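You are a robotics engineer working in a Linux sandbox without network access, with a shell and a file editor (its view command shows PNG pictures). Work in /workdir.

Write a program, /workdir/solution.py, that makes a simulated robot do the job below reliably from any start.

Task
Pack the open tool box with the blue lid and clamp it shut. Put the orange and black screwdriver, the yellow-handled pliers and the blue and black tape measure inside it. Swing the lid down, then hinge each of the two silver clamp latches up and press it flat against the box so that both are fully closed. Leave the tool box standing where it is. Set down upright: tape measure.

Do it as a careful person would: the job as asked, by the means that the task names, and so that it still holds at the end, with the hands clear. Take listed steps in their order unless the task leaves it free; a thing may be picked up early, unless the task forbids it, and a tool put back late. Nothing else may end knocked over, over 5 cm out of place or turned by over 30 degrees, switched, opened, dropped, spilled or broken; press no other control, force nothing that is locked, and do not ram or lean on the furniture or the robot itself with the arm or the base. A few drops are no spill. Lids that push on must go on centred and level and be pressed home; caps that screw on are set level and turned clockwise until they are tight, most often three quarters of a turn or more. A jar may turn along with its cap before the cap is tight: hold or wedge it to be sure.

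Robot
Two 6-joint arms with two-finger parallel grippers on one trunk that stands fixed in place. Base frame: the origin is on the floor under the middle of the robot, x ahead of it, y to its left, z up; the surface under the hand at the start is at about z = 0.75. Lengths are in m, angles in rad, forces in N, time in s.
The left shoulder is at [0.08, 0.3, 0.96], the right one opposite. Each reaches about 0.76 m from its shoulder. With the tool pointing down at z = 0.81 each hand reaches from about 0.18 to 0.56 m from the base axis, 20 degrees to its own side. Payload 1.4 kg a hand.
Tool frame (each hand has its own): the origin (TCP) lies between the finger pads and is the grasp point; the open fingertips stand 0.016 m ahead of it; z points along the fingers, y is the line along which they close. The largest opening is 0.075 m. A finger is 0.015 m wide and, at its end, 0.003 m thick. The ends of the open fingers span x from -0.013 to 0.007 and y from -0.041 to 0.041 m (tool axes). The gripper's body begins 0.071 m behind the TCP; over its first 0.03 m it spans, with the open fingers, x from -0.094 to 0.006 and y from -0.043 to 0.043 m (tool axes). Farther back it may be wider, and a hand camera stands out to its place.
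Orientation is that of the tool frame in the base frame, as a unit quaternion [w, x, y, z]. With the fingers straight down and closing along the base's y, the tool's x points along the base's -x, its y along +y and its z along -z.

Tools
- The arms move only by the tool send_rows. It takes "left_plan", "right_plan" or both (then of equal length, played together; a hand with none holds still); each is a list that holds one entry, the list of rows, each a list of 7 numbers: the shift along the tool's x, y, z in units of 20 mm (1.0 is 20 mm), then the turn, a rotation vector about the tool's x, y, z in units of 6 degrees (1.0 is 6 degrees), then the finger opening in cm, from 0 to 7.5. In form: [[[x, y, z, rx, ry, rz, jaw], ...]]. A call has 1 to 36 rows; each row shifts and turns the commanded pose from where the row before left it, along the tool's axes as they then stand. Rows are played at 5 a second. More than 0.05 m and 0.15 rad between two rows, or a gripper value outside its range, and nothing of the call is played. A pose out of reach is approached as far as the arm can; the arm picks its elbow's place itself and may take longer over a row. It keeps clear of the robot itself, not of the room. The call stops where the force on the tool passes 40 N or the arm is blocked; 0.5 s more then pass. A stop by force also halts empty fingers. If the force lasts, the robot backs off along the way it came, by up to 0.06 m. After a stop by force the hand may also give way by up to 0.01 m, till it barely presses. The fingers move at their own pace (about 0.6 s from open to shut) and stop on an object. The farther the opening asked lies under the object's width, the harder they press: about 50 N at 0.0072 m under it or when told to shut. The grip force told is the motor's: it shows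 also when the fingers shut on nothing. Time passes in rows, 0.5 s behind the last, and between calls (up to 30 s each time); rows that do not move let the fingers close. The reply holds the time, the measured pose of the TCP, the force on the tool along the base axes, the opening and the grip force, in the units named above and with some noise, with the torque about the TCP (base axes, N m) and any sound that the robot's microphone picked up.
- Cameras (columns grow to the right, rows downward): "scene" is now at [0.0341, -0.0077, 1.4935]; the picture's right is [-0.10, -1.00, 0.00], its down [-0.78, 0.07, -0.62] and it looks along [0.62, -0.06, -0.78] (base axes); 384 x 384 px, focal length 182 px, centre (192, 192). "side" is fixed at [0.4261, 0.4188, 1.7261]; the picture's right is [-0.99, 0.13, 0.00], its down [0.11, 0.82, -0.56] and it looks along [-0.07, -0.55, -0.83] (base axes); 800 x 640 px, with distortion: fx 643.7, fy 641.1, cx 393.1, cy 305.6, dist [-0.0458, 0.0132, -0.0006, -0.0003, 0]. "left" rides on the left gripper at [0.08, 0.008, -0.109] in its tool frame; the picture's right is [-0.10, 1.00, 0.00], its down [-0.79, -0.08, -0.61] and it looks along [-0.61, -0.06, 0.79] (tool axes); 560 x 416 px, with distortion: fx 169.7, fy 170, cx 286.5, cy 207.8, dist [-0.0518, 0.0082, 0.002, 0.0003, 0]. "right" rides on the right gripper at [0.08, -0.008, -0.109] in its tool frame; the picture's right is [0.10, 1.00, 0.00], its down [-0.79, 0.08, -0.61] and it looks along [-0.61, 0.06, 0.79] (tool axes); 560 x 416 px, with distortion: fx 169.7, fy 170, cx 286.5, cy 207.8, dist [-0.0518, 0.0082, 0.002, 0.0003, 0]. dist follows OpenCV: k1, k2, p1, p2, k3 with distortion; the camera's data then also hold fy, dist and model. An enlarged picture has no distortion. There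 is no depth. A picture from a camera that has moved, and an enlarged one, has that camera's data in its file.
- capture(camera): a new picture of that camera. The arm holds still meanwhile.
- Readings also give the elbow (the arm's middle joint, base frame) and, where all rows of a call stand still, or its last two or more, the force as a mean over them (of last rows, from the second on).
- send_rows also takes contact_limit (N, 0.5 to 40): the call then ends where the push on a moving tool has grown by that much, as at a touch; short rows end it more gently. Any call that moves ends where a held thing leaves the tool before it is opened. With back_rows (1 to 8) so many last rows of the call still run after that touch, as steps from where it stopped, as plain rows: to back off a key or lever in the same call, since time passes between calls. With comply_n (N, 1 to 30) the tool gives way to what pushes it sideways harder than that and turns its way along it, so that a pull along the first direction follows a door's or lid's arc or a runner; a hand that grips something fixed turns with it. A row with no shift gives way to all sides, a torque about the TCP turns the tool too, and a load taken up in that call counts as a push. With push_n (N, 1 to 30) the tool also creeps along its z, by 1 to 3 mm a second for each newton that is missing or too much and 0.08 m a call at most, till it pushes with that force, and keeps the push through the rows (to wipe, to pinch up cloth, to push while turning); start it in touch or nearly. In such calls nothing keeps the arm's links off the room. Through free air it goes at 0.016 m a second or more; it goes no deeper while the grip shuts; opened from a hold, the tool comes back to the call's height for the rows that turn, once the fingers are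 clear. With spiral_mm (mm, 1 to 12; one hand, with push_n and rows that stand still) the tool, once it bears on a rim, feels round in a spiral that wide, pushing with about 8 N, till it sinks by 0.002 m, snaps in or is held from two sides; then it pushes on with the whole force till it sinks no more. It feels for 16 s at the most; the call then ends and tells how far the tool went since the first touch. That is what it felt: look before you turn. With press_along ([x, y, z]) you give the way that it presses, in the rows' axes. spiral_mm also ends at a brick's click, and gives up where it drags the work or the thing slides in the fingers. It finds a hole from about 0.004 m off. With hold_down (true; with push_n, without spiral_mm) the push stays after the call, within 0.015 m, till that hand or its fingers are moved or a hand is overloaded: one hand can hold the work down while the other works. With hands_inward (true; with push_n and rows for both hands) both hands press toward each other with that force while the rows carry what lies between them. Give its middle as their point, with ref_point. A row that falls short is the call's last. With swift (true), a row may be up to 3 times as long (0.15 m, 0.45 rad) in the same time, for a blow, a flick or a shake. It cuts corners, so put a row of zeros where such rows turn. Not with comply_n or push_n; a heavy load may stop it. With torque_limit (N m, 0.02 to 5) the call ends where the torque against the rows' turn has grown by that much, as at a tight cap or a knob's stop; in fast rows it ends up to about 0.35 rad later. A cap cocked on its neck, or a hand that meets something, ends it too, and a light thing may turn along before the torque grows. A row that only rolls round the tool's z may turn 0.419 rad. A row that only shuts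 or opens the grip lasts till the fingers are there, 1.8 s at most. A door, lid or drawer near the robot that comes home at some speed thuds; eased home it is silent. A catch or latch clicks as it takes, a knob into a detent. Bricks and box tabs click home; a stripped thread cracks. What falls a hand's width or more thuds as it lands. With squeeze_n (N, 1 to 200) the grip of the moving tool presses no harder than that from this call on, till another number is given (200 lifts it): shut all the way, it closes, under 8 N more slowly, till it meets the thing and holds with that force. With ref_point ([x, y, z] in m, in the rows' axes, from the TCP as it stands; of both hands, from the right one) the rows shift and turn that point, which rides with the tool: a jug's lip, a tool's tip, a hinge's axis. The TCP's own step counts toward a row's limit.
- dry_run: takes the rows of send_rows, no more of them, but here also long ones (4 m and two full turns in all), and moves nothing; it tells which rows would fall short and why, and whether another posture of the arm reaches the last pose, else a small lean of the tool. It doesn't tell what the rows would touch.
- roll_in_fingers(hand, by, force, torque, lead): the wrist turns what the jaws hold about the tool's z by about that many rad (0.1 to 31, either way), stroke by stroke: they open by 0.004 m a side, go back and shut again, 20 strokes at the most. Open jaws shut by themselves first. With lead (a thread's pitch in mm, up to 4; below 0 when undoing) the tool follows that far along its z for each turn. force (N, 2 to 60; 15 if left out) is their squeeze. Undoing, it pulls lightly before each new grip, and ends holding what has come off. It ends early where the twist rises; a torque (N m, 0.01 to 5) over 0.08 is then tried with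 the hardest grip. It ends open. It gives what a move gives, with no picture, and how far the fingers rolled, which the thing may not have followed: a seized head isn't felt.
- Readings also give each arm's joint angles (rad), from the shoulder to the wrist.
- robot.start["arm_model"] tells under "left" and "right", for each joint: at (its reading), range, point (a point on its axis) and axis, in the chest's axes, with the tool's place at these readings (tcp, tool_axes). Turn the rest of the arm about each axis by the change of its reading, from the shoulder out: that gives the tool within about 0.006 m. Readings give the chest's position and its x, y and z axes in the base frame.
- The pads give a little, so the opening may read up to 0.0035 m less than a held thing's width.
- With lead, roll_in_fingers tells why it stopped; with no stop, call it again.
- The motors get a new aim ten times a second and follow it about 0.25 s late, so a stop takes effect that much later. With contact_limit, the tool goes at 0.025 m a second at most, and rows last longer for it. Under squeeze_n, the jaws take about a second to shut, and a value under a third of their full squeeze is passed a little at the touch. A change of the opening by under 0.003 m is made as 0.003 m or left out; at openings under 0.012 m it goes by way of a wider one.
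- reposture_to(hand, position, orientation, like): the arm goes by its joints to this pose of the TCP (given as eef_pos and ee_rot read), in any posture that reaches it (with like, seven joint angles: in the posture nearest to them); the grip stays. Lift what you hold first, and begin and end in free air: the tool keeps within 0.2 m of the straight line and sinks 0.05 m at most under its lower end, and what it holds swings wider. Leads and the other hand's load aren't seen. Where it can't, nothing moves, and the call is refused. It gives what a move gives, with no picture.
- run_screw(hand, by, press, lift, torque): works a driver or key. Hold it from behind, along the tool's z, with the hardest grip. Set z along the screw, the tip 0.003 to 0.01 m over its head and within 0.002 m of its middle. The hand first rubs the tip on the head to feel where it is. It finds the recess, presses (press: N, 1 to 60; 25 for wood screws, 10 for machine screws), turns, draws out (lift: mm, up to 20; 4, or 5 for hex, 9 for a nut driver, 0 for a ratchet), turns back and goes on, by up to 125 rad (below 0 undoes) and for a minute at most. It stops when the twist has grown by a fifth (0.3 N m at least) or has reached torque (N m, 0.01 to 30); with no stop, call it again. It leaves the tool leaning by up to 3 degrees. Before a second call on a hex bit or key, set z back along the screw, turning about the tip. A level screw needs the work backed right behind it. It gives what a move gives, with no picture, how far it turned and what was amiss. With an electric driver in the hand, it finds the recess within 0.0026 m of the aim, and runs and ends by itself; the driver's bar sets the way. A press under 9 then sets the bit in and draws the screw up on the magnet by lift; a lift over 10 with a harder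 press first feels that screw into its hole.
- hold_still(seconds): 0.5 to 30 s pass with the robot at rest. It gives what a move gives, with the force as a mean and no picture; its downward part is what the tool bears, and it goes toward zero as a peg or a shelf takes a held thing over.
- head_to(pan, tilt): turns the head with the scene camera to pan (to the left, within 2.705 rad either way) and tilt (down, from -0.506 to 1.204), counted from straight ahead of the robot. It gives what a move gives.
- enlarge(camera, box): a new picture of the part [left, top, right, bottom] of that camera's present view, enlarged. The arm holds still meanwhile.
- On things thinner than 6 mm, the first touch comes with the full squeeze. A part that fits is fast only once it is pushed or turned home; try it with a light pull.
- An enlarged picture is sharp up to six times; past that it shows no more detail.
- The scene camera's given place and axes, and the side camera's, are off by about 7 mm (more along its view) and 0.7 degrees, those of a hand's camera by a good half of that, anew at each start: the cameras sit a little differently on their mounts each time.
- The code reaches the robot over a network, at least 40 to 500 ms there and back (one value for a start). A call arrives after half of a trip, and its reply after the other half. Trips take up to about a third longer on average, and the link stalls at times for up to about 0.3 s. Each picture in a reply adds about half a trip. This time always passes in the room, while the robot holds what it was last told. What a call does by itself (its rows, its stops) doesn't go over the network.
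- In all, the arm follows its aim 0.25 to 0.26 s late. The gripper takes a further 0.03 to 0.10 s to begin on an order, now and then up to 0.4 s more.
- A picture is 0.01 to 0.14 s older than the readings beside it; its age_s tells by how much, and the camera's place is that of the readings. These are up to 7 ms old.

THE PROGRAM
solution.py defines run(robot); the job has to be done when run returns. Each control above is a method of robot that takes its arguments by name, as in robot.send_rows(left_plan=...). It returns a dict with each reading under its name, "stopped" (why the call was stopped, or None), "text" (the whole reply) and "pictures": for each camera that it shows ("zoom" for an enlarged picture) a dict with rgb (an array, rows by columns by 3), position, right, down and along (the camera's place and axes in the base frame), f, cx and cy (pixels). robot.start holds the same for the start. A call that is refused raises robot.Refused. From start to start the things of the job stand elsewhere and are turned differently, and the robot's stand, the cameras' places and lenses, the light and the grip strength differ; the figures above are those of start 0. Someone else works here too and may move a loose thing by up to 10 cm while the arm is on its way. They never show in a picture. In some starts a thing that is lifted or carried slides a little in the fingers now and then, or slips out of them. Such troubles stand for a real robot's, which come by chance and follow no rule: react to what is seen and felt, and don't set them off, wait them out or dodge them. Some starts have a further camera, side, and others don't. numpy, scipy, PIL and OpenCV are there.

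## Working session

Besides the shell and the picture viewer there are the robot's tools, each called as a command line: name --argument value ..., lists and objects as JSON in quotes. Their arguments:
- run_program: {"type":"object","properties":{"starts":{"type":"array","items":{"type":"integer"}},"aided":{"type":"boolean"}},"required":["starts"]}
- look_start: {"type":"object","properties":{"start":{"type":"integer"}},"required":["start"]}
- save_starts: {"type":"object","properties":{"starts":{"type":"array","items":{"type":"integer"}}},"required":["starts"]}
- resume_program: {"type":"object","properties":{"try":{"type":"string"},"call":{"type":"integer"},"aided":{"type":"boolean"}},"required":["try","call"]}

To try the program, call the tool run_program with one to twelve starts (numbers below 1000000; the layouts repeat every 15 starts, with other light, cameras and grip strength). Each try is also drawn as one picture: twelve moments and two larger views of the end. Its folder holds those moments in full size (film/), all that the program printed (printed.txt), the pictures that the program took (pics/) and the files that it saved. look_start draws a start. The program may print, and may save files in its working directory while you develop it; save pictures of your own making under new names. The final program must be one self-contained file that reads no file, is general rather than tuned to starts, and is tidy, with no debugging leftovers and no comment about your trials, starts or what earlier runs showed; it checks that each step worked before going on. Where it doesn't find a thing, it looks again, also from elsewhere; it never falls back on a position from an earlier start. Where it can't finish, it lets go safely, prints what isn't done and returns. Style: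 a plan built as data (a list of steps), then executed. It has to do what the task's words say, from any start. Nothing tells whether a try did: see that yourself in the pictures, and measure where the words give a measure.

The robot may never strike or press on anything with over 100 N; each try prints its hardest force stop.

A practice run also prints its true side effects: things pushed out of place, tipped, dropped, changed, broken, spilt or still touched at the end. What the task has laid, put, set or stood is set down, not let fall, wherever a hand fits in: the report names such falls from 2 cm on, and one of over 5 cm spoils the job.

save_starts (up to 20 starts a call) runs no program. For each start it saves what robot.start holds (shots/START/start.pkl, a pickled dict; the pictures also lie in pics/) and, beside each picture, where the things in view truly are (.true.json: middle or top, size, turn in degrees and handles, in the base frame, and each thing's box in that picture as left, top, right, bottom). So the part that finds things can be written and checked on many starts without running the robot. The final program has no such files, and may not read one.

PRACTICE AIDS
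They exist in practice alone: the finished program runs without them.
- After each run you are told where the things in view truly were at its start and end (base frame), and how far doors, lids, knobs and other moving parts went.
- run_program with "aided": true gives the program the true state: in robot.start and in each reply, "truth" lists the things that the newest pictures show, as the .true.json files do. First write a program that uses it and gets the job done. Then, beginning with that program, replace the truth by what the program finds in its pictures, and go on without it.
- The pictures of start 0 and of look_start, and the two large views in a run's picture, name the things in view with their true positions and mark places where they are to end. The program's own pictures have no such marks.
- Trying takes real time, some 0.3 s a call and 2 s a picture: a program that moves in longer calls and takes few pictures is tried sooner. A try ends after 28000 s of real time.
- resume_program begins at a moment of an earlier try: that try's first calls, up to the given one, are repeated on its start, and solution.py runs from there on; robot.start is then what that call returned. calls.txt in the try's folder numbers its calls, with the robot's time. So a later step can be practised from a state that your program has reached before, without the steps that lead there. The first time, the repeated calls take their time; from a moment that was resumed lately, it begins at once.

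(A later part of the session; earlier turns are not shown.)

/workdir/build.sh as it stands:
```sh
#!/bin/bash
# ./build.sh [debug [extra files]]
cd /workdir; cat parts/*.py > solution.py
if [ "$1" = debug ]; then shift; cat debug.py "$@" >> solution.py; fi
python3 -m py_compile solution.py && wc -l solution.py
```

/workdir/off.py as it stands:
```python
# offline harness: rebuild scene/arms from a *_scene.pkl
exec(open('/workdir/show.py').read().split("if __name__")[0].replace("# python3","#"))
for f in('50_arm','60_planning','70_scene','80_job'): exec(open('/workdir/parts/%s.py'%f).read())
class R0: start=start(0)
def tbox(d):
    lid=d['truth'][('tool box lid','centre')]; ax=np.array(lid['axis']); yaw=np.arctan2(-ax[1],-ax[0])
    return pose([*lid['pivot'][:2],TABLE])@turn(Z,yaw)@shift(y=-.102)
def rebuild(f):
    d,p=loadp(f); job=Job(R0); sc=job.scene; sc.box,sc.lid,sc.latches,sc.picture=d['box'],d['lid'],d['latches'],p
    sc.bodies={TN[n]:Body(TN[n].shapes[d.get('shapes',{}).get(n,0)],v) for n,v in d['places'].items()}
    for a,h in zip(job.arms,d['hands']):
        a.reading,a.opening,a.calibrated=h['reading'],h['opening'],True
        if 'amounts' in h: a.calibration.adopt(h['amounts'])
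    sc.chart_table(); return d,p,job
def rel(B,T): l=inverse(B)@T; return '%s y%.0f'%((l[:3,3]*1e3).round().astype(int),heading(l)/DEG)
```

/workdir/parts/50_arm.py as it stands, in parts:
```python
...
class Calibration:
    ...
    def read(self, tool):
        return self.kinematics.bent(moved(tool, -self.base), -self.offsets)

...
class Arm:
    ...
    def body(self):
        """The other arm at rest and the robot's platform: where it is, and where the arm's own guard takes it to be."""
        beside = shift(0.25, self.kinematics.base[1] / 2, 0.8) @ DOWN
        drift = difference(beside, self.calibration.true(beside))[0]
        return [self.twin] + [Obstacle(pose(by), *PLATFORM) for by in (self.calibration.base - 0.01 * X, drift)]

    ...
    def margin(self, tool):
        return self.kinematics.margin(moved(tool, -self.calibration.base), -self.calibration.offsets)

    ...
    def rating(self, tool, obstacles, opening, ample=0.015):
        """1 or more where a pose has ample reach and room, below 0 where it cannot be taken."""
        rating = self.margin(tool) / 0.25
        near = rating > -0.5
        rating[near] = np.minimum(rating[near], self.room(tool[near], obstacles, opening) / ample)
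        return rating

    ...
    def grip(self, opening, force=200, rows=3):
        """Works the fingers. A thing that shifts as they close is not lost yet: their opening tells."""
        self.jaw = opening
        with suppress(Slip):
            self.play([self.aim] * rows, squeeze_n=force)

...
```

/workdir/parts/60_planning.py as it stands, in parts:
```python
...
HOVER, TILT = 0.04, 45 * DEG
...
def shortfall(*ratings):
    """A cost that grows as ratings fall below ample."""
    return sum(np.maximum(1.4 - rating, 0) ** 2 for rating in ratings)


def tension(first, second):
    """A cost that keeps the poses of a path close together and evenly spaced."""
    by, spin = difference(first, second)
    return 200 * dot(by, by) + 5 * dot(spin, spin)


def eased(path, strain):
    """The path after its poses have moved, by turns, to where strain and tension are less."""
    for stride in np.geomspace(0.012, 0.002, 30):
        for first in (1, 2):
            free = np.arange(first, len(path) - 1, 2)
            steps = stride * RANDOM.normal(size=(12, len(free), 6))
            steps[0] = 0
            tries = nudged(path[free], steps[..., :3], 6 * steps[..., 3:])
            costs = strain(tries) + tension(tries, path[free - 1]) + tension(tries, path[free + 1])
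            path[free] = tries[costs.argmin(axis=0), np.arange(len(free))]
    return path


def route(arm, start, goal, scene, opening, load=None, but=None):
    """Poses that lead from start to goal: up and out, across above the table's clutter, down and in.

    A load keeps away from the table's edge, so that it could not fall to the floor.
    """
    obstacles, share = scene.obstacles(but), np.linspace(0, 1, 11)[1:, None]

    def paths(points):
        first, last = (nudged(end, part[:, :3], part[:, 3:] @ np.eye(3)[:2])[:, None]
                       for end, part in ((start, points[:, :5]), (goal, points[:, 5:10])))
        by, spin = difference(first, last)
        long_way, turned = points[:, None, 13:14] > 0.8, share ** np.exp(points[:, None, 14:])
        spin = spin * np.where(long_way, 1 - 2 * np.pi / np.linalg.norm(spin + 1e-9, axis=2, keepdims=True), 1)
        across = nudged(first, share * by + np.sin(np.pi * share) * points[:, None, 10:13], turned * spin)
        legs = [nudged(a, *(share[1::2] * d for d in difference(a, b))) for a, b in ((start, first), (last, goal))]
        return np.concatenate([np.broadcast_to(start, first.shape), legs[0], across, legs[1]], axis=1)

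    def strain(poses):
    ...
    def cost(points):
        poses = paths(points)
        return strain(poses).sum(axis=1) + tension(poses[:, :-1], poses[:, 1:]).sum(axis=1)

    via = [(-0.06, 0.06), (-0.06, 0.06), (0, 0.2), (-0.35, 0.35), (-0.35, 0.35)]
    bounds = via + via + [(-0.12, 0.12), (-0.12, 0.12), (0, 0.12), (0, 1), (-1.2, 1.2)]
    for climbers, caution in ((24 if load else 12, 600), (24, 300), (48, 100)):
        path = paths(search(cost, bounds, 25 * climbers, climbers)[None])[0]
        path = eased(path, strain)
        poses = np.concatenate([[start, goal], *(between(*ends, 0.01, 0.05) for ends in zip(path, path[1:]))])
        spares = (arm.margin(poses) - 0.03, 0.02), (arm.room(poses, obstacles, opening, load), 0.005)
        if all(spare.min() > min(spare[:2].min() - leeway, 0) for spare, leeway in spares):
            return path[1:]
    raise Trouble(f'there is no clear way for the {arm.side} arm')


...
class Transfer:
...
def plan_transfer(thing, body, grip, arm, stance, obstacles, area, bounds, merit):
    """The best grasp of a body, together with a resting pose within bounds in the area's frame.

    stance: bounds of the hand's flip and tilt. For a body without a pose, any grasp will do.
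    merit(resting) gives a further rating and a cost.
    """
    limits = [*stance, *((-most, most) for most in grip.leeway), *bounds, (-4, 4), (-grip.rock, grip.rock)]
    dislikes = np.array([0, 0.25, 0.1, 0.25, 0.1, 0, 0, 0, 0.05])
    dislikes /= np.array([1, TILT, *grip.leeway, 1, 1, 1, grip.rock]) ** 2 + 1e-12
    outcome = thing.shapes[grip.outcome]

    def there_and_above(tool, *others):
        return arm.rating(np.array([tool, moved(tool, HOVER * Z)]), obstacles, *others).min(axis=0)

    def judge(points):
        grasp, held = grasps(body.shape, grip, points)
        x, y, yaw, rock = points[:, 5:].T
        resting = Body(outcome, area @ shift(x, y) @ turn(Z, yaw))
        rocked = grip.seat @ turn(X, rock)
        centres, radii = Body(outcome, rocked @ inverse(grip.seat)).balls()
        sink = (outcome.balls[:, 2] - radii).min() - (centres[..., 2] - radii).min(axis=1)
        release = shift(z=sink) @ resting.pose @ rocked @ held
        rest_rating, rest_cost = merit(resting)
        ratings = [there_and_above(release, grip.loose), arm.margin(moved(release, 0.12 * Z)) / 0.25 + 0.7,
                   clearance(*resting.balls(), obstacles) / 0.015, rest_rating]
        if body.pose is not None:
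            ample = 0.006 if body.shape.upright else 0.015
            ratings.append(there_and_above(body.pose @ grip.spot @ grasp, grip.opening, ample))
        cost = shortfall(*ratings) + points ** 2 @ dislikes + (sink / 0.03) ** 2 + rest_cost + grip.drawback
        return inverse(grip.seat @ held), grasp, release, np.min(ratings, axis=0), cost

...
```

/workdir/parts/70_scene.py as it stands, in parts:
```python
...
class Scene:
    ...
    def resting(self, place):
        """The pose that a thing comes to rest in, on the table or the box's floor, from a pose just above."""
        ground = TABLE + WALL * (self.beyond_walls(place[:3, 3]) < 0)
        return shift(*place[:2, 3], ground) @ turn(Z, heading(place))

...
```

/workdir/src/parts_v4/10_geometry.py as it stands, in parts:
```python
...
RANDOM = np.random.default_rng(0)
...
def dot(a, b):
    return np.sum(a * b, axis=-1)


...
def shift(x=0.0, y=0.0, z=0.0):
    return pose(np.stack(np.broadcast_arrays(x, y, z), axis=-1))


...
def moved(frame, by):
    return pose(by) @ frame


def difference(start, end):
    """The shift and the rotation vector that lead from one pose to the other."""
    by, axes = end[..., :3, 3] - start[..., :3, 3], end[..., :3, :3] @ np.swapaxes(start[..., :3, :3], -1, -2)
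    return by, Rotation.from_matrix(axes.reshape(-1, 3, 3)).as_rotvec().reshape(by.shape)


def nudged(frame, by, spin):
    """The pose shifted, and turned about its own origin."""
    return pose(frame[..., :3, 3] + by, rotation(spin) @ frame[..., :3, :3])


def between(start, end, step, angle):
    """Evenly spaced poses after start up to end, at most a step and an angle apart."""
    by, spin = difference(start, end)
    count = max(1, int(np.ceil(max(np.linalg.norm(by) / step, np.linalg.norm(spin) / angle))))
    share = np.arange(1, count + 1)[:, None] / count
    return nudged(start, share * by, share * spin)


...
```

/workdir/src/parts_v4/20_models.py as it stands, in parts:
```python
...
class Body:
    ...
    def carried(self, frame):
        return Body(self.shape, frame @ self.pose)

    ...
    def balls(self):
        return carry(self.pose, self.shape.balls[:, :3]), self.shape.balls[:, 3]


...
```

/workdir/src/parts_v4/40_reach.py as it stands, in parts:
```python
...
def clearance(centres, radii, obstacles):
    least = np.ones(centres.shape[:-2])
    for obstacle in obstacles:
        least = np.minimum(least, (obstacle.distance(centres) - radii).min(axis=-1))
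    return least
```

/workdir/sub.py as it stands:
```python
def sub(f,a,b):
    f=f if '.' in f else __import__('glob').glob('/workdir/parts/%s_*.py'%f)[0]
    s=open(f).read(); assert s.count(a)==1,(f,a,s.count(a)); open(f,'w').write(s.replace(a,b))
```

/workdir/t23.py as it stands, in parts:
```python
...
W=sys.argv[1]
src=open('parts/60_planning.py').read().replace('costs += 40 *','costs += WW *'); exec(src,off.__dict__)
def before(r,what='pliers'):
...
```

```bash
cd /workdir; cat > e1.py <<'EOF'
p='parts/60_planning.py'; s=open(p).read()
a=s.index('def tension('); b=s.index('def route(')
s=s[:a]+'''def span(first, second):
    """How far apart two poses are, with a turn of 1 rad counting as 0.17 m."""
    by, spin = difference(first, second)
    return np.sqrt(dot(by, by) + 0.17 ** 2 * dot(spin, spin))


def evenly(path, spacing):
    """The same path with poses that are all about a given span apart."""
    marks = np.append(0, span(path[:-1], path[1:]).cumsum())
    places = np.interp(np.linspace(0, marks[-1], 4 + int(marks[-1] / spacing)), marks, np.arange(len(path)))
    last = np.minimum(places.astype(int), len(path) - 2)
    return nudged(path[last], *((places - last)[:, None] * step for step in difference(path[last], path[last + 1])))


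def eased(path, strain):
    """A path as an elastic band: its poses move, by turns, to where they are less strained."""
    for stride in np.geomspace(0.012, 0.002, 30):
        for first in (1, 2):
            free = np.arange(first, len(path) - 1, 2)
            steps = stride * RANDOM.normal(size=(12, len(free), 6))
            steps[0] = 0
            tries = nudged(path[free], steps[..., :3], 6 * steps[..., 3:])
            tension = sum((span(tries, path[free + side]) / 0.036) ** 4 for side in (-1, 1))
            path[free] = tries[(strain(tries) + tension).argmin(axis=0), np.arange(len(free))]
    return path


'''+s[b:]
open(p,'w').write(s)
from sub import sub
sub('60',"np.linspace(0, 1, 11)[1:, None]","np.linspace(0, 1, 16)[1:, None]")
sub('60',"share[1::2] * d","share[2::3] * d")
sub('60',"strain(poses).sum(axis=1) + tension(poses[:, :-1], poses[:, 1:]).sum(axis=1)","(strain(poses) * (1 + spans / 0.03) / 2 + 12 * spans).sum(axis=1)")
sub('60',"""        poses = paths(points)
""","""        poses = paths(points)
        poses, spans = poses[:, 1:], span(poses[:, :-1], poses[:, 1:])
""")
sub('60',"eased(path, strain)\n        poses = np.concatenate([[start, goal], *(between(*ends, 0.01, 0.05) for ends in zip(path, path[1:]))])","eased(evenly(path, 0.025), strain)\n        poses = evenly(path, 0.008)")
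sub('60',"min(spare[:2].min() - leeway, 0)","min(spare[[0, -1]].min() - leeway, 0)")
EOF
python3 e1.py; ./build.sh debug
export OMP_NUM_THREADS=1 OPENBLAS_NUM_THREADS=1; (python3 t24.py 026_start36 024_start6 > a.txt 2>&1 &  python3 t24.py 025_start21 026_start13 > b.txt 2>&1; wait); cat a.txt b.txt
```

```text
1739 solution.py
026_start36 left 1.58 [-120 -214    4] y-50
   in ok ['m0.19@1.0 r12@1.0 step 20/6']
   in ok ['m0.19@1.0 r12@1.0 step 19/6']
   carry FAIL ['m0.19@0.0 r-18@1.0 step 39/5', 'm0.19@0.0 r-19@1.0 step 37/6', 'm0.19@0.0 r-19@1.0 step 37/5']
   carry FAIL ['m0.17@0.0 r-13@1.0 step 31/5', 'm0.19@0.0 r-18@0.9 step 35/6', 'm0.20@0.0 r-12@1.0 step 35/4']
   carry FAIL ['m0.19@0.0 r-18@1.0 step 37/7', 'm0.20@0.0 r-12@1.0 step 32/5', 'm0.20@0.0 r-19@1.0 step 37/6']
026_start36 right 2.08 [  40 -318    3] y173
   in ok ['m0.11@1.0 r19@1.0 step 23/4']
   in ok ['m0.11@1.0 r19@1.0 step 24/5']
   carry ok ['m0.14@0.0 r-9@0.2 step 34/4', 'm0.14@0.0 r-10@0.2 step 31/5', 'm0.16@0.0 r24@0.0 step 24/4']
   carry ok ['m0.14@0.0 r-9@0.2 step 37/5', 'm0.14@0.0 r-11@0.2 step 32/5', 'm0.14@0.0 r22@0.0 step 25/5']
   carry ok ['m0.14@0.0 r-10@0.2 step 38/4', 'm0.14@0.0 r-6@0.2 step 34/5', 'm0.15@0.0 r23@0.2 step 27/4']
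024_start6 left 2.31 [-115 -222    2] y-48
   in ok ['m0.17@1.0 r11@1.0 step 21/6']
   in ok ['m0.17@1.0 r11@1.0 step 20/6']
   carry FAIL ['m0.18@0.0 r-9@1.0 step 34/5', 'm0.17@0.0 r-15@1.0 step 40/5', 'm0.17@0.0 r-10@1.0 step 34/6']
   carry FAIL ['m0.17@0.0 r-9@1.0 step 35/5', 'm0.18@0.0 r-6@1.0 step 31/5', 'm0.18@0.0 r-16@0.9 step 36/5']
   carry FAIL ['m0.18@0.0 r-10@1.0 step 35/6', 'm0.18@0.0 r-18@0.9 step 34/7', 'm0.18@0.0 r-9@1.0 step 33/5']
024_start6 right 2.33 [  50 -293    0] y119
   in ok ['m0.10@1.0 r6@1.0 step 26/4']
   in ok ['m0.10@1.0 r6@1.0 step 24/3']
   carry ok ['m0.13@0.0 r13@0.2 step 30/6']
   carry ok ['m0.14@0.0 r8@0.2 step 29/6']
   carry ok ['m0.14@0.0 r8@0.2 step 31/6']
025_start21 left 1.68 [-117 -231    4] y-61
   in ok ['m0.17@1.0 r18@1.0 step 17/6']
   in ok ['m0.17@1.0 r18@1.0 step 19/6']
   carry FAIL ['m0.18@0.0 r-20@1.0 step 36/6', 'm0.18@0.0 r-9@1.0 step 32/5', 'm0.18@0.0 r-18@0.9 step 37/5']
   carry FAIL ['m0.18@0.0 r-20@1.0 step 36/6', 'm0.18@0.0 r-9@1.0 step 32/5', 'm0.18@0.0 r-20@1.0 step 37/6']
   carry FAIL ['m0.17@0.0 r-20@1.0 step 37/7', 'm0.17@0.0 r-20@1.0 step 35/6', 'm0.18@0.0 r-17@0.9 step 34/6']
025_start21 right 1.71 [  38 -235    0] y-167
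   in ok ['m0.10@1.0 r7@1.0 step 22/5']
   in ok ['m0.10@1.0 r7@1.0 step 22/4']
   carry ok ['m0.14@0.0 r-10@0.2 step 34/5', 'm0.13@0.0 r13@0.0 step 27/5']
   carry ok ['m0.14@0.0 r-10@0.2 step 35/6', 'm0.16@0.0 r16@0.0 step 29/5']
   carry ok ['m0.13@0.0 r10@0.2 step 30/4']
026_start13 left 1.31 [ -17 -316    8] y-117
   in ok ['m0.41@0.1 r25@1.0 step 22/5']
   in ok ['m0.41@0.0 r25@1.0 step 20/4']
   carry ok ['m0.25@0.7 r15@0.2 step 28/4']
   carry ok ['m0.34@0.9 r-8@0.2 step 36/6', 'm0.33@0.7 r22@0.3 step 26/6']
   carry ok ['m0.35@1.0 r-10@0.2 step 37/5', 'm0.35@1.0 r20@0.3 step 27/4']
026_start13 left 1.33 [-188 -210    8] y176
   in ok ['m0.44@0.0 r21@1.0 step 22/3']
   in ok ['m0.45@0.0 r21@1.0 step 22/3']
   carry ok ['m0.40@1.0 r7@1.0 step 28/8']
   carry ok ['m0.41@1.0 r7@1.0 step 26/6']
   carry ok ['m0.41@1.0 r7@1.0 step 25/7']
```

```bash
cd /workdir; python3 - <<'EOF'
from sub import sub
sub('60',"        costs = shortfall(arm.margin(poses) / 0.15, room / 0.025)\n","        costs = shortfall(arm.margin(poses) / 0.15, room / 0.025) + 4 * shortfall(room / 0.01)\n")
EOF
./build.sh debug
export OMP_NUM_THREADS=1 OPENBLAS_NUM_THREADS=1; (python3 t24.py 026_start36 024_start6 > a.txt 2>&1 &  python3 t24.py 025_start21 026_start13 > b.txt 2>&1; wait); cat a.txt b.txt | grep -v "in ok" | cut -c1-110;  (python3 t.py 026_start15 026_start18 026_start36 025_start5 024_start6   > a.txt 2>&1 &  python3 t.py 026_start11 026_start20 025_start14 026_start13 025_start21  > b.txt 2>&1; wait); cat a.txt b.txt
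```

```text
1739 solution.py
026_start36 left 1.58 [-120 -214    4] y-50
   carry ok ['m0.19@0.0 r-21@0.9 step 52/9', 'm0.19@0.0 r-22@0.9 step 52/9', 'm0.19@0.0 r-0@1.0 step 26/8']
   carry FAIL ['m0.19@0.0 r-18@0.9 step 52/8', 'm0.19@0.0 r-18@1.0 step 49/6', 'm0.19@0.0 r-18@1.0 step 49/6']
   carry ok ['m0.19@0.0 r-14@0.9 step 53/8', 'm0.19@0.0 r-18@1.0 step 47/8', 'm0.19@0.0 r-0@1.0 step 29/7']
026_start36 right 2.08 [  40 -318    3] y173
   carry ok ['m0.14@0.0 r7@0.2 step 35/8']
   carry ok ['m0.14@0.0 r5@0.2 step 33/5']
   carry ok ['m0.14@0.0 r5@0.2 step 32/5']
024_start6 left 2.28 [-129 -229    0] y-52
   carry ok ['m0.13@0.0 r11@0.0 step 30/7']
   carry ok ['m0.13@0.0 r10@0.8 step 29/7']
   carry ok ['m0.13@0.0 r9@0.9 step 30/8']
024_start6 right 2.40 [  36 -244    1] y-79
   carry ok ['m0.14@0.0 r14@0.0 step 27/4']
   carry ok ['m0.13@0.0 r15@0.0 step 28/4']
   carry ok ['m0.13@0.0 r14@0.0 step 30/5']
025_start21 left 1.68 [-117 -231    4] y-61
   carry ok ['m0.17@0.0 r-21@0.9 step 51/9', 'm0.18@0.0 r-19@1.0 step 44/8', 'm0.18@0.0 r-1@1.0 step 28/9']
   carry FAIL ['m0.17@0.0 r-21@0.9 step 53/8', 'm0.17@0.0 r-19@1.0 step 46/7', 'm0.17@0.0 r-22@0.9 step 53/8']
   carry ok ['m0.18@0.0 r-19@1.0 step 45/7', 'm0.17@0.0 r-16@0.9 step 48/10', 'm0.18@0.0 r-1@1.0 step 32/6']
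025_start21 right 1.71 [  38 -235    0] y-167
   carry ok ['m0.14@0.0 r8@0.3 step 31/5']
   carry ok ['m0.13@0.0 r13@0.0 step 29/4']
   carry ok ['m0.14@0.0 r11@0.2 step 29/5']
026_start13 left 1.27 [-190 -205    4] y179
   carry ok ['m0.32@1.0 r2@1.0 step 27/6']
   carry ok ['m0.36@1.0 r2@1.0 step 26/7']
   carry ok ['m0.37@1.0 r2@1.0 step 25/6']
026_start13 left 1.35 [-119 -313    2] y167
   carry ok ['m0.36@1.0 r8@0.2 step 30/7']
   carry ok ['m0.34@0.9 r9@0.3 step 31/5']
   carry ok ['m0.33@1.0 r12@0.2 step 30/6']
start15 plie g2 l r 1.00 c 0.79 z [-0.21  0.33 -0.92] rest [-254 -147    5] y138 24s | m0.36 r19@35 (32..19) step 25 far [-265   21  125]
start15 plie g0 r r 1.18 c 0.14 z [-0.17 -0.04 -0.99] rest [ 16 -10   5] y161 4s | m0.35 r29@21 (34..29) step 22 far [-236 -151  128]
start18 plie g2 l r 0.72 c 1.06 z [-0.19  0.32 -0.93] rest [-250 -222    7] y-81 23s | m0.42 r25@10 (32..28) step 25 far [-260   42  137]
start18 plie g0 l r 0.85 c 1.13 z [ 0.7   0.07 -0.71] rest [  2 -22   4] y1 4s | m0.21 r13@26 (33..13) step 21 far [-246 -228   66]
start36 plie g1 l r 0.71 c 1.85 z [ 0.56  0.   -0.83] rest [-115 -232    2] y-48 26s | m0.18 r12@33 (30..12) step 28 far [-257   27  154]
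start36 plie g0 r r 1.12 c 0.12 z [-0.02 -0.   -1.  ] rest [ 29 -22   4] y167 4s | m0.30 r25@38 (31..25) step 24 far [-114 -243   47]
start5 plie g1 l r 0.79 c 0.85 z [-0.24  0.25 -0.94] rest [-246 -288    0] y156 24s | m0.42 r21@9 (33..24) step 29 far [-276   47  119]
start5 plie g0 r r 0.78 c 0.73 z [ 0.52  0.01 -0.85] rest [  7 -16   9] y-16 4s | m0.21 r16@37 (46..16) step 25 far [-230 -283   52]
start6 plie g1 l r 0.60 c 1.98 z [ 0.49  0.05 -0.87] rest [-122 -213    3] y-50 28s | m0.19 r2@32 (27..2) step 31 far [-261   75  146]
start6 plie g0 r r 0.63 c 0.74 z [-0.1   0.04 -0.99] rest [ 35 -40   5] y176 5s | m0.16 r18@40 (29..18) step 23 far [-130 -223   41]
start11 plie g1 l r 0.74 c 0.86 z [-0.13  0.13 -0.98] rest [-217 -263    0] y155 22s | m0.37 r16@11 (33..33) step 30 far [-280   65  119]
start11 plie g0 r r 0.74 c 0.67 z [ 0.41  0.03 -0.91] rest [ 11 -29   4] y-1 4s | m0.21 r18@37 (45..18) step 25 far [-207 -253   55]
start20 plie g1 l r 0.87 c 0.78 z [-0.24  0.27 -0.93] rest [-238 -276    0] y165 21s | m0.45 r20@9 (32..29) step 30 far [-273   56  120]
start20 plie g0 r r 0.87 c 0.59 z [ 0.51 -0.02 -0.86] rest [  9 -14   7] y-9 4s | m0.20 r17@37 (54..17) step 26 far [-231 -255   76]
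start14 plie g2 l r 0.58 c 1.22 z [-0.19  0.33 -0.92] rest [-224 -225    1] y-71 23s | m0.37 r25@10 (32..29) step 26 far [-259   23  138]
start14 plie g0 l r 0.61 c 1.36 z [ 0.7  -0.01 -0.71] rest [  6 -27   5] y12 4s | m0.19 r13@27 (34..13) step 21 far [-213 -218  109]
start13 plie g2 l r 0.46 c 1.37 z [-0.09  0.24 -0.97] rest [-197 -192    7] y174 25s | m0.38 r-8@33 (31..-8) step 28 far [-268   61  112]
start13 plie g0 r r 0.50 c 1.35 z [-0.26  0.05 -0.97] rest [ 87 -15   7] y178 4s | m0.13 r11@23 (30..11) step 25 far [-192 -205   63]
start21 plie g1 l r 0.74 c 1.58 z [ 0.5  -0.02 -0.87] rest [-121 -219    4] y-51 34s | FAIL
start21 plie g0 r r 1.20 c 0.13 z [-0.13  0.03 -0.99] rest [ 29 -19   4] y160 5s | m0.37 r22@38 (31..22) step 23 far [-112 -235   59]
```

```bash
cd /workdir; python3 - <<'EOF'
from sub import sub
sub('60','''    def there_and_above(tool, *others):
        return arm.rating(np.array([tool, moved(tool, HOVER * Z)]), obstacles, *others).min(axis=0)

''','''    lifts = shift(z=HOVER * np.arange(3))[:, None]

''')
sub('60','''    outcome = thing.shapes[grip.outcome]

    lifts =''','''    outcome = thing.shapes[grip.outcome]
    lifts =''')
sub('60','''        ratings = [there_and_above(release, grip.loose), arm.margin(moved(release, 0.12 * Z)) / 0.25 + 0.7,
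                   clearance(*resting.balls(), obstacles) / 0.015, rest_rating]
''','''        ratings = [(arm.rating(lifts @ release, obstacles, grip.loose) + [[0], [0], [0.3]]).min(axis=0),
                   clearance(*resting.carried(lifts).balls(), obstacles).min(axis=0) / 0.015,
                   arm.margin(moved(release, 0.12 * Z)) / 0.25 + 0.7, rest_rating]
''')
sub('60','''            ratings.append(there_and_above(body.pose @ grip.spot @ grasp, grip.opening, ample))
''','''            tools = lifts[:2] @ body.pose @ grip.spot @ grasp
            ratings.append(arm.rating(tools, obstacles, grip.opening, ample).min(axis=0))
''')
EOF
./build.sh debug
export OMP_NUM_THREADS=1 OPENBLAS_NUM_THREADS=1; (python3 t.py 026_start15 026_start18 026_start36 025_start5 024_start6 026_start36:screw 025_start21:screw  > a.txt 2>&1 &  python3 t.py 026_start11 026_start20 025_start14 026_start13 025_start21 025_start14:tape > b.txt 2>&1; wait); cat a.txt b.txt
```

```text
1739 solution.py
start15 plie g2 l r 0.90 c 0.84 z [-0.18  0.25 -0.95] rest [-252 -140    3] y145 34s | m0.39 r20@36 (29..20) step 26 far [-256    7  144]
start15 plie g0 r r 1.18 c 0.12 z [-0.16 -0.   -0.99] rest [ 30 -16   4] y161 5s | m0.31 r27@21 (34..27) step 22 far [-239 -146  130]
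start18 plie g2 l r 0.77 c 1.01 z [-0.21  0.33 -0.92] rest [-226 -244    5] y-80 28s | m0.42 r25@9 (28..26) step 25 far [-261   40  136]
start18 plie g0 l r 0.84 c 1.04 z [ 0.7   0.03 -0.72] rest [  4 -33   8] y12 4s | m0.21 r13@28 (35..13) step 24 far [-220 -199  148]
start36 plie g1 r r 0.38 c 2.08 z [-0.51  0.38 -0.77] rest [   5 -294    2] y160 29s | m0.20 r13@7 (30..47) step 37 far [-291   60  118]
start36 plie g0 r r 1.25 c 0.09 z [-0.22 -0.02 -0.98] rest [ 14 -18   4] y-180 4s | m0.37 r25@18 (63..25) step 23 far [  15 -125  166]
start5 plie g1 l r 0.74 c 0.93 z [-0.24  0.25 -0.94] rest [-247 -276    3] y152 26s | m0.35 r14@12 (32..43) step 29 far [-281   77  129]
start5 plie g0 r r 0.80 c 0.69 z [ 0.53 -0.02 -0.85] rest [  8 -15   8] y-11 4s | m0.19 r16@37 (45..16) step 24 far [-241 -267   53]
start6 plie g1 r r 0.44 c 2.29 z [-0.54  0.22 -0.81] rest [  50 -278    3] y131 30s | m0.21 r17@7 (29..35) step 30 far [-275   53  126]
start6 plie g0 r r 0.76 c 0.58 z [-0.22 -0.05 -0.97] rest [  9 -38   6] y179 4s | m0.30 r20@20 (64..20) step 22 far [  21 -121  180]
start36 scre g0 l r 0.39 c 1.62 z [ 0.55  0.48 -0.69] rest [20 49  5] y-4 17s | m0.29 r23@24 (25..23) step 26 far [-214 -144  143]
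start21 scre g0 r r 0.31 c 1.57 z [ 0.13  0.25 -0.96] rest [-9 31  4] y-5 17s | m0.32 r17@0 (17..27) step 24 far [-192 -193   92]
start11 plie g1 l r 0.74 c 0.90 z [-0.12  0.12 -0.99] rest [-223 -252    0] y147 34s | m0.41 r14@10 (35..43) step 30 far [-274   53  143]
start11 plie g0 r r 0.79 c 0.59 z [ 0.43  0.01 -0.9 ] rest [  6 -26   4] y-1 5s | m0.20 r18@38 (49..18) step 23 far [-210 -245   59]
start20 plie g1 l r 0.87 c 0.77 z [-0.23  0.28 -0.93] rest [-238 -260    1] y174 27s | m0.49 r19@9 (33..27) step 29 far [-271   44  115]
start20 plie g0 r r 0.90 c 0.62 z [ 0.49 -0.01 -0.87] rest [  7 -12   9] y-13 5s | m0.19 r17@35 (45..17) step 22 far [-228 -264   58]
start14 plie g1 l r 0.37 c 1.49 z [-0.21  0.16 -0.97] rest [-251 -254    0] y140 28s | m0.55 r17@10 (31..47) step 28 far [-274   53  120]
start14 plie g0 r r 0.55 c 1.09 z [-0.45  0.02 -0.89] rest [ 19 -12   8] y178 4s | m0.19 r9@24 (41..9) step 24 far [-245 -245   62]
start13 plie g1 l r 0.50 c 1.37 z [-0.31  0.31 -0.9 ] rest [-127 -288    2] y169 27s | m0.39 r14@8 (34..33) step 29 far [-280   47  121]
start13 plie g0 r r 0.60 c 1.44 z [-0.61  0.06 -0.79] rest [ 81 -15   5] y-176 5s | m0.21 r12@21 (33..12) step 25 far [-117 -248   96]
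start21 plie g1 r r 0.41 c 1.73 z [-0.54  0.13 -0.83] rest [ 120 -284    0] y-119 30s | m0.21 r17@9 (26..36) step 32 far [-275   72  138]
start21 plie g0 r r 1.31 c 0.08 z [-0.25  0.02 -0.97] rest [ 16 -18   4] y180 4s | m0.56 r28@22 (38..28) step 22 far [  5 -61 164]
start14 tape g1 l r 1.30 c 0.57 z [-0.4   0.38 -0.83] rest [-128  -24    4] y180 6s | m0.46 r26@3 (26..28) step 22 far [-254   13  149]
```

run_program --starts '[15,51,27,35]' --aided true

```text
start 15: the program ran to its end; ended at 623 s after 289 calls; force stops 0; side effects: none; picture: runs/027_start15/film.png
truly, at the start (base frame, m): cross screwdriver middle [0.247, -0.177, 0.765], turned -135.0 degrees; tool box top [0.552, -0.198, 0.754], turned -45.0 degrees; pliers middle [0.524, 0.111, 0.758], turned -135.0 degrees; tape measure middle [0.389, -0.035, 0.783], turned -135.0 degrees; tool box lid middle [0.671, -0.078, 0.965], turned to 105.0 degrees (shut 0.0, open 105.0); left tool box latch middle [0.377, -0.214, 0.832], turned to 90.0 degrees (shut 0.0, open 90.0); right tool box latch middle [0.535, -0.373, 0.832], turned to 90.0 degrees (shut 0.0, open 90.0); tool box middle [0.548, -0.201, 0.811], turned -45.0 degrees; test lamp switch middle [0.428, -0.585, 0.779], turned to 7.0 degrees (shut -7.0, open 7.0); violet test lamp middle [0.46, -0.582, 0.792], turned 97.0 degrees; tracker power switch middle [0.35, -0.704, 0.8], turned to -7.0 degrees (shut -7.0, open 7.0); violet test lamp cord middle [0.18, -0.65, 0.756]
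truly, at the end (base frame, m): cross screwdriver middle [0.631, -0.209, 0.769], turned 119.0 degrees; tool box top [0.552, -0.198, 0.754], turned -45.0 degrees; pliers middle [0.574, -0.213, 0.762], turned 113.0 degrees; tape measure middle [0.447, -0.109, 0.787], turned 155.0 degrees; tool box lid middle [0.55, -0.2, 0.915], turned to -0.0 degrees (shut 0.0, open 105.0); left tool box latch middle [0.387, -0.204, 0.868], turned to 13.6 degrees (shut 0.0, open 90.0); right tool box latch middle [0.535, -0.373, 0.832], turned to 90.0 degrees (shut 0.0, open 90.0); test lamp switch middle [0.428, -0.585, 0.779], turned to 7.0 degrees (shut -7.0, open 7.0); violet test lamp middle [0.46, -0.582, 0.792], turned 97.0 degrees; tool box middle [0.549, -0.201, 0.811], turned -45.0 degrees; tracker power switch middle [0.35, -0.704, 0.8], turned to -7.0 degrees (shut -7.0, open 7.0); violet test lamp cord middle [0.18, -0.65, 0.756]; log key middle [0.315, -0.739, 0.798], slid to -0.0 (shut 0.0, open 0.005); calibration key middle [0.279, -0.774, 0.798], slid to -0.0 (shut 0.0, open 0.005)
truly, parts that move: tool box lid turns from 0 (shut) to 105 (open) degrees: 105 at the start, -0 to 105 on the way, -0 at the end; left tool box latch turns from 0 (shut) to 90 (open) degrees: 90 at the start, 13.6 to 90 on the way, 13.6 at the end; right tool box latch turns from 0 (shut) to 90 (open) degrees: 90 at the start, 90 to 90 on the way, 90 at the end; test lamp switch turns from -7 (shut) to 7 (open) degrees: 7 at the start, 7 to 7 on the way, 7 at the end; tracker power switch turns from -7 (shut) to 7 (open) degrees: -7 at the start, -7 to -7 on the way, -7 at the end; log key slides from 0 (shut) to 5 (open) mm: -0 at the start, -0 to -0 on the way, -0 at the end; calibration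 key slides from 0 (shut) to 5 (open) mm: -0 at the start, -0 to -0 on the way, -0 at the end; record key slides from 0 (shut) to 5 (open) mm: -0 at the start, -0 to -0 on the way, -0 at the end
While trying to put the tape measure in the box: the right hand lost what it held.
While trying to hinge the left latch up: neither arm can get there.
While trying to hinge the left latch up: neither arm can get there.
While trying to hinge the left latch up: neither arm can get there.
Not done: hinge the left latch up; press the left latch flat; hinge the right latch up; press the right latch flat.

start 51: the program ran to its end; ended at 678 s after 183 calls; force stops 0; side effects: none; picture: runs/027_start51/film.png
truly, at the start (base frame, m): cross screwdriver middle [0.212, -0.141, 0.765], turned -135.0 degrees; tool box top [0.516, -0.163, 0.754], turned -45.0 degrees; pliers middle [0.489, 0.146, 0.758], turned -135.0 degrees; tape measure middle [0.353, 0.001, 0.783], turned -135.0 degrees; tool box lid middle [0.636, -0.043, 0.965], turned to 105.0 degrees (shut 0.0, open 105.0); left tool box latch middle [0.341, -0.179, 0.832], turned to 90.0 degrees (shut 0.0, open 90.0); right tool box latch middle [0.5, -0.337, 0.832], turned to 90.0 degrees (shut 0.0, open 90.0); tool box middle [0.513, -0.166, 0.811], turned -45.0 degrees; violet test lamp middle [0.425, -0.546, 0.792], turned 97.0 degrees; test lamp switch middle [0.393, -0.55, 0.779], turned to 7.0 degrees (shut -7.0, open 7.0); violet test lamp cord middle [0.145, -0.615, 0.756]
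truly, at the end (base frame, m): cross screwdriver middle [0.572, -0.184, 0.767], turned -44.0 degrees; tool box top [0.516, -0.163, 0.754], turned -45.0 degrees; pliers middle [0.488, 0.146, 0.758], turned -134.0 degrees; tape measure middle [0.353, 0.001, 0.783], turned -135.0 degrees; tool box lid middle [0.636, -0.043, 0.965], turned to 105.0 degrees (shut 0.0, open 105.0); left tool box latch middle [0.342, -0.179, 0.832], turned to 90.0 degrees (shut 0.0, open 90.0); right tool box latch middle [0.5, -0.337, 0.832], turned to 90.0 degrees (shut 0.0, open 90.0); test lamp switch middle [0.393, -0.55, 0.779], turned to 7.0 degrees (shut -7.0, open 7.0); violet test lamp middle [0.425, -0.546, 0.792], turned 97.0 degrees; tool box middle [0.513, -0.166, 0.811], turned -45.0 degrees; tracker power switch middle [0.315, -0.668, 0.8], turned to -7.0 degrees (shut -7.0, open 7.0); log key middle [0.279, -0.704, 0.798], slid to -0.0 (shut 0.0, open 0.005); violet test lamp cord middle [0.145, -0.615, 0.756]
truly, parts that move: tool box lid turns from 0 (shut) to 105 (open) degrees: 105 at the start, 105 to 105 on the way, 105 at the end; left tool box latch turns from 0 (shut) to 90 (open) degrees: 90 at the start, 90 to 90 on the way, 90 at the end; right tool box latch turns from 0 (shut) to 90 (open) degrees: 90 at the start, 90 to 90 on the way, 90 at the end; test lamp switch turns from -7 (shut) to 7 (open) degrees: 7 at the start, 7 to 7 on the way, 7 at the end; tracker power switch turns from -7 (shut) to 7 (open) degrees: -7 at the start, -7 to -7 on the way, -7 at the end; log key slides from 0 (shut) to 5 (open) mm: -0 at the start, -0 to -0 on the way, -0 at the end; calibration key slides from 0 (shut) to 5 (open) mm: -0 at the start, -0 to -0 on the way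, -0 at the end; mailer box lid turns from 0 (shut) to 125 (open) degrees: -0 at the start, -0 to -0 on the way, -0 at the end
While trying to put the screwdriver in the box: the hand does not find the screwdriver in the place expected.
While trying to put the pliers in the box: the right arm stopped: out of reach.
While trying to put the pliers in the box: the right arm stopped: out of reach.
While trying to put the pliers in the box: the right arm stopped: out of reach.
While trying to put the pliers in the box: the right arm stopped: out of reach.
While trying to put the pliers in the box: the fingers do not get down beside the pliers.
While trying to put the pliers in the box: the right arm stopped: out of reach.
While trying to put the pliers in the box: the right arm stopped: out of reach.
While trying to put the pliers in the box: the fingers do not get down beside the pliers.
Not done: put the pliers in the box; set the pliers down there by hand; put the tape measure in the box; set the tape measure down there by hand; swing the lid down; hinge the left latch up; press the left latch flat; hinge the right latch up; press the right latch flat.

start 27: the program ran to its end; ended at 575 s after 303 calls; force stops 0; side effects: none; picture: runs/027_start27/film.png
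truly, at the start (base frame, m): cross screwdriver middle [0.318, -0.035, 0.765], turned -135.0 degrees; tool box top [0.622, -0.057, 0.754], turned -45.0 degrees; pliers middle [0.595, 0.252, 0.758], turned -135.0 degrees; tape measure middle [0.459, 0.107, 0.783], turned -135.0 degrees; tool box lid middle [0.742, 0.063, 0.965], turned to 105.0 degrees (shut 0.0, open 105.0); left tool box latch middle [0.448, -0.073, 0.832], turned to 90.0 degrees (shut 0.0, open 90.0); right tool box latch middle [0.606, -0.231, 0.832], turned to 90.0 degrees (shut 0.0, open 90.0); test lamp switch middle [0.499, -0.444, 0.779], turned to 7.0 degrees (shut -7.0, open 7.0); violet test lamp middle [0.531, -0.44, 0.792], turned 97.0 degrees; tracker power switch middle [0.421, -0.562, 0.8], turned to -7.0 degrees (shut -7.0, open 7.0); violet test lamp cord middle [0.251, -0.509, 0.756]; log key middle [0.385, -0.598, 0.798], slid to -0.0 (shut 0.0, open 0.005); tool box middle [0.619, -0.06, 0.811], turned -45.0 degrees; blue marker box middle [0.633, -0.661, 0.784], turned -147.0 degrees
truly, at the end (base frame, m): cross screwdriver middle [0.665, -0.024, 0.769], turned 136.0 degrees; tool box top [0.617, -0.057, 0.754], turned -46.0 degrees; pliers middle [0.619, -0.065, 0.762], turned -52.0 degrees; tape measure middle [0.513, 0.023, 0.787], turned 135.0 degrees; tool box lid middle [0.615, -0.059, 0.915], turned to -0.0 degrees (shut 0.0, open 105.0); left tool box latch middle [0.457, -0.057, 0.871], turned to 0.0 degrees (shut 0.0, open 90.0); right tool box latch middle [0.613, -0.217, 0.871], turned to 0.0 degrees (shut 0.0, open 90.0); test lamp switch middle [0.499, -0.444, 0.779], turned to 7.0 degrees (shut -7.0, open 7.0); tracker power switch middle [0.421, -0.562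, 0.8], turned to -7.0 degrees (shut -7.0, open 7.0); violet test lamp cord middle [0.251, -0.509, 0.756]; log key middle [0.385, -0.598, 0.798], slid to -0.0 (shut 0.0, open 0.005); violet test lamp middle [0.531, -0.44, 0.792], turned 97.0 degrees; calibration key middle [0.35, -0.633, 0.798], slid to -0.0 (shut 0.0, open 0.005); record key middle [0.315, -0.668, 0.798], slid to -0.0 (shut 0.0, open 0.005); violet test lamp plug middle [0.056, -0.636, 0.825], turned 135.0 degrees; marker tracker cord middle [0.195, -0.697, 0.762]
truly, parts that move: tool box lid turns from 0 (shut) to 105 (open) degrees: 105 at the start, -0 to 105 on the way, -0 at the end; left tool box latch turns from 0 (shut) to 90 (open) degrees: 90 at the start, -0 to 90 on the way, 0 at the end; right tool box latch turns from 0 (shut) to 90 (open) degrees: 90 at the start, -0 to 90 on the way, 0 at the end; test lamp switch turns from -7 (shut) to 7 (open) degrees: 7 at the start, 7 to 7 on the way, 7 at the end; tracker power switch turns from -7 (shut) to 7 (open) degrees: -7 at the start, -7 to -7 on the way, -7 at the end; log key slides from 0 (shut) to 5 (open) mm: -0 at the start, -0 to -0 on the way, -0 at the end; calibration key slides from 0 (shut) to 5 (open) mm: -0 at the start, -0 to -0 on the way, -0 at the end; record key slides from 0 (shut) to 5 (open) mm: -0 at the start, -0 to -0 on the way, -0 at the end
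The tool box is packed and clamped shut.

start 35: the program ran to its end; ended at 768 s after 367 calls; force stops 0; side effects: none; picture: runs/027_start35/film.png
truly, at the start (base frame, m): cross screwdriver middle [0.318, -0.106, 0.765], turned -135.0 degrees; tool box top [0.622, -0.127, 0.754], turned -45.0 degrees; pliers middle [0.595, 0.182, 0.758], turned -135.0 degrees; tape measure middle [0.459, 0.036, 0.783], turned -135.0 degrees; tool box lid middle [0.742, -0.008, 0.965], turned to 105.0 degrees (shut 0.0, open 105.0); left tool box latch middle [0.448, -0.144, 0.832], turned to 90.0 degrees (shut 0.0, open 90.0); right tool box latch middle [0.606, -0.302, 0.832], turned to 90.0 degrees (shut 0.0, open 90.0); test lamp switch middle [0.499, -0.515, 0.779], turned to 7.0 degrees (shut -7.0, open 7.0); violet test lamp middle [0.531, -0.511, 0.792], turned 97.0 degrees; tool box middle [0.619, -0.13, 0.811], turned -45.0 degrees; violet test lamp cord middle [0.251, -0.58, 0.756]; tracker power switch middle [0.421, -0.633, 0.8], turned to -7.0 degrees (shut -7.0, open 7.0); log key middle [0.385, -0.668, 0.798], slid to -0.0 (shut 0.0, open 0.005); calibration key middle [0.35, -0.704, 0.798], slid to -0.0 (shut 0.0, open 0.005)
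truly, at the end (base frame, m): cross screwdriver middle [0.67, -0.129, 0.769], turned -70.0 degrees; tool box top [0.62, -0.128, 0.754], turned -46.0 degrees; pliers middle [0.625, -0.145, 0.762], turned 124.0 degrees; tape measure middle [0.506, -0.067, 0.787], turned -137.0 degrees; tool box lid middle [0.618, -0.13, 0.915], turned to -0.0 degrees (shut 0.0, open 105.0); left tool box latch middle [0.46, -0.127, 0.871], turned to 0.0 degrees (shut 0.0, open 90.0); right tool box latch middle [0.616, -0.288, 0.871], turned to 0.0 degrees (shut 0.0, open 90.0); test lamp switch middle [0.499, -0.515, 0.779], turned to 7.0 degrees (shut -7.0, open 7.0); violet test lamp middle [0.531, -0.511, 0.792], turned 97.0 degrees; tracker power switch middle [0.421, -0.633, 0.8], turned to -7.0 degrees (shut -7.0, open 7.0); violet test lamp cord middle [0.251, -0.58, 0.756]; log key middle [0.385, -0.668, 0.798], slid to -0.0 (shut 0.0, open 0.005); calibration key middle [0.35, -0.704, 0.798], slid to -0.0 (shut 0.0, open 0.005); record key middle [0.315, -0.739, 0.798], slid to -0.0 (shut 0.0, open 0.005); tool box middle [0.617, -0.131, 0.811], turned -46.0 degrees
truly, parts that move: tool box lid turns from 0 (shut) to 105 (open) degrees: 105 at the start, -0 to 105 on the way, -0 at the end; left tool box latch turns from 0 (shut) to 90 (open) degrees: 90 at the start, -0 to 90 on the way, 0 at the end; right tool box latch turns from 0 (shut) to 90 (open) degrees: 90 at the start, -0 to 90 on the way, 0 at the end; test lamp switch turns from -7 (shut) to 7 (open) degrees: 7 at the start, 7 to 7 on the way, 7 at the end; tracker power switch turns from -7 (shut) to 7 (open) degrees: -7 at the start, -7 to -7 on the way, -7 at the end; log key slides from 0 (shut) to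 5 (open) mm: -0 at the start, -0 to -0 on the way, -0 at the end; calibration key slides from 0 (shut) to 5 (open) mm: -0 at the start, -0 to -0 on the way, -0 at the end; record key slides from 0 (shut) to 5 (open) mm: -0 at the start, -0 to -0 on the way, -0 at the end
While trying to put the screwdriver in the box: the right hand lost what it held.
While trying to put the tape measure in the box: the right hand lost what it held.
The tool box is packed and clamped shut.
```

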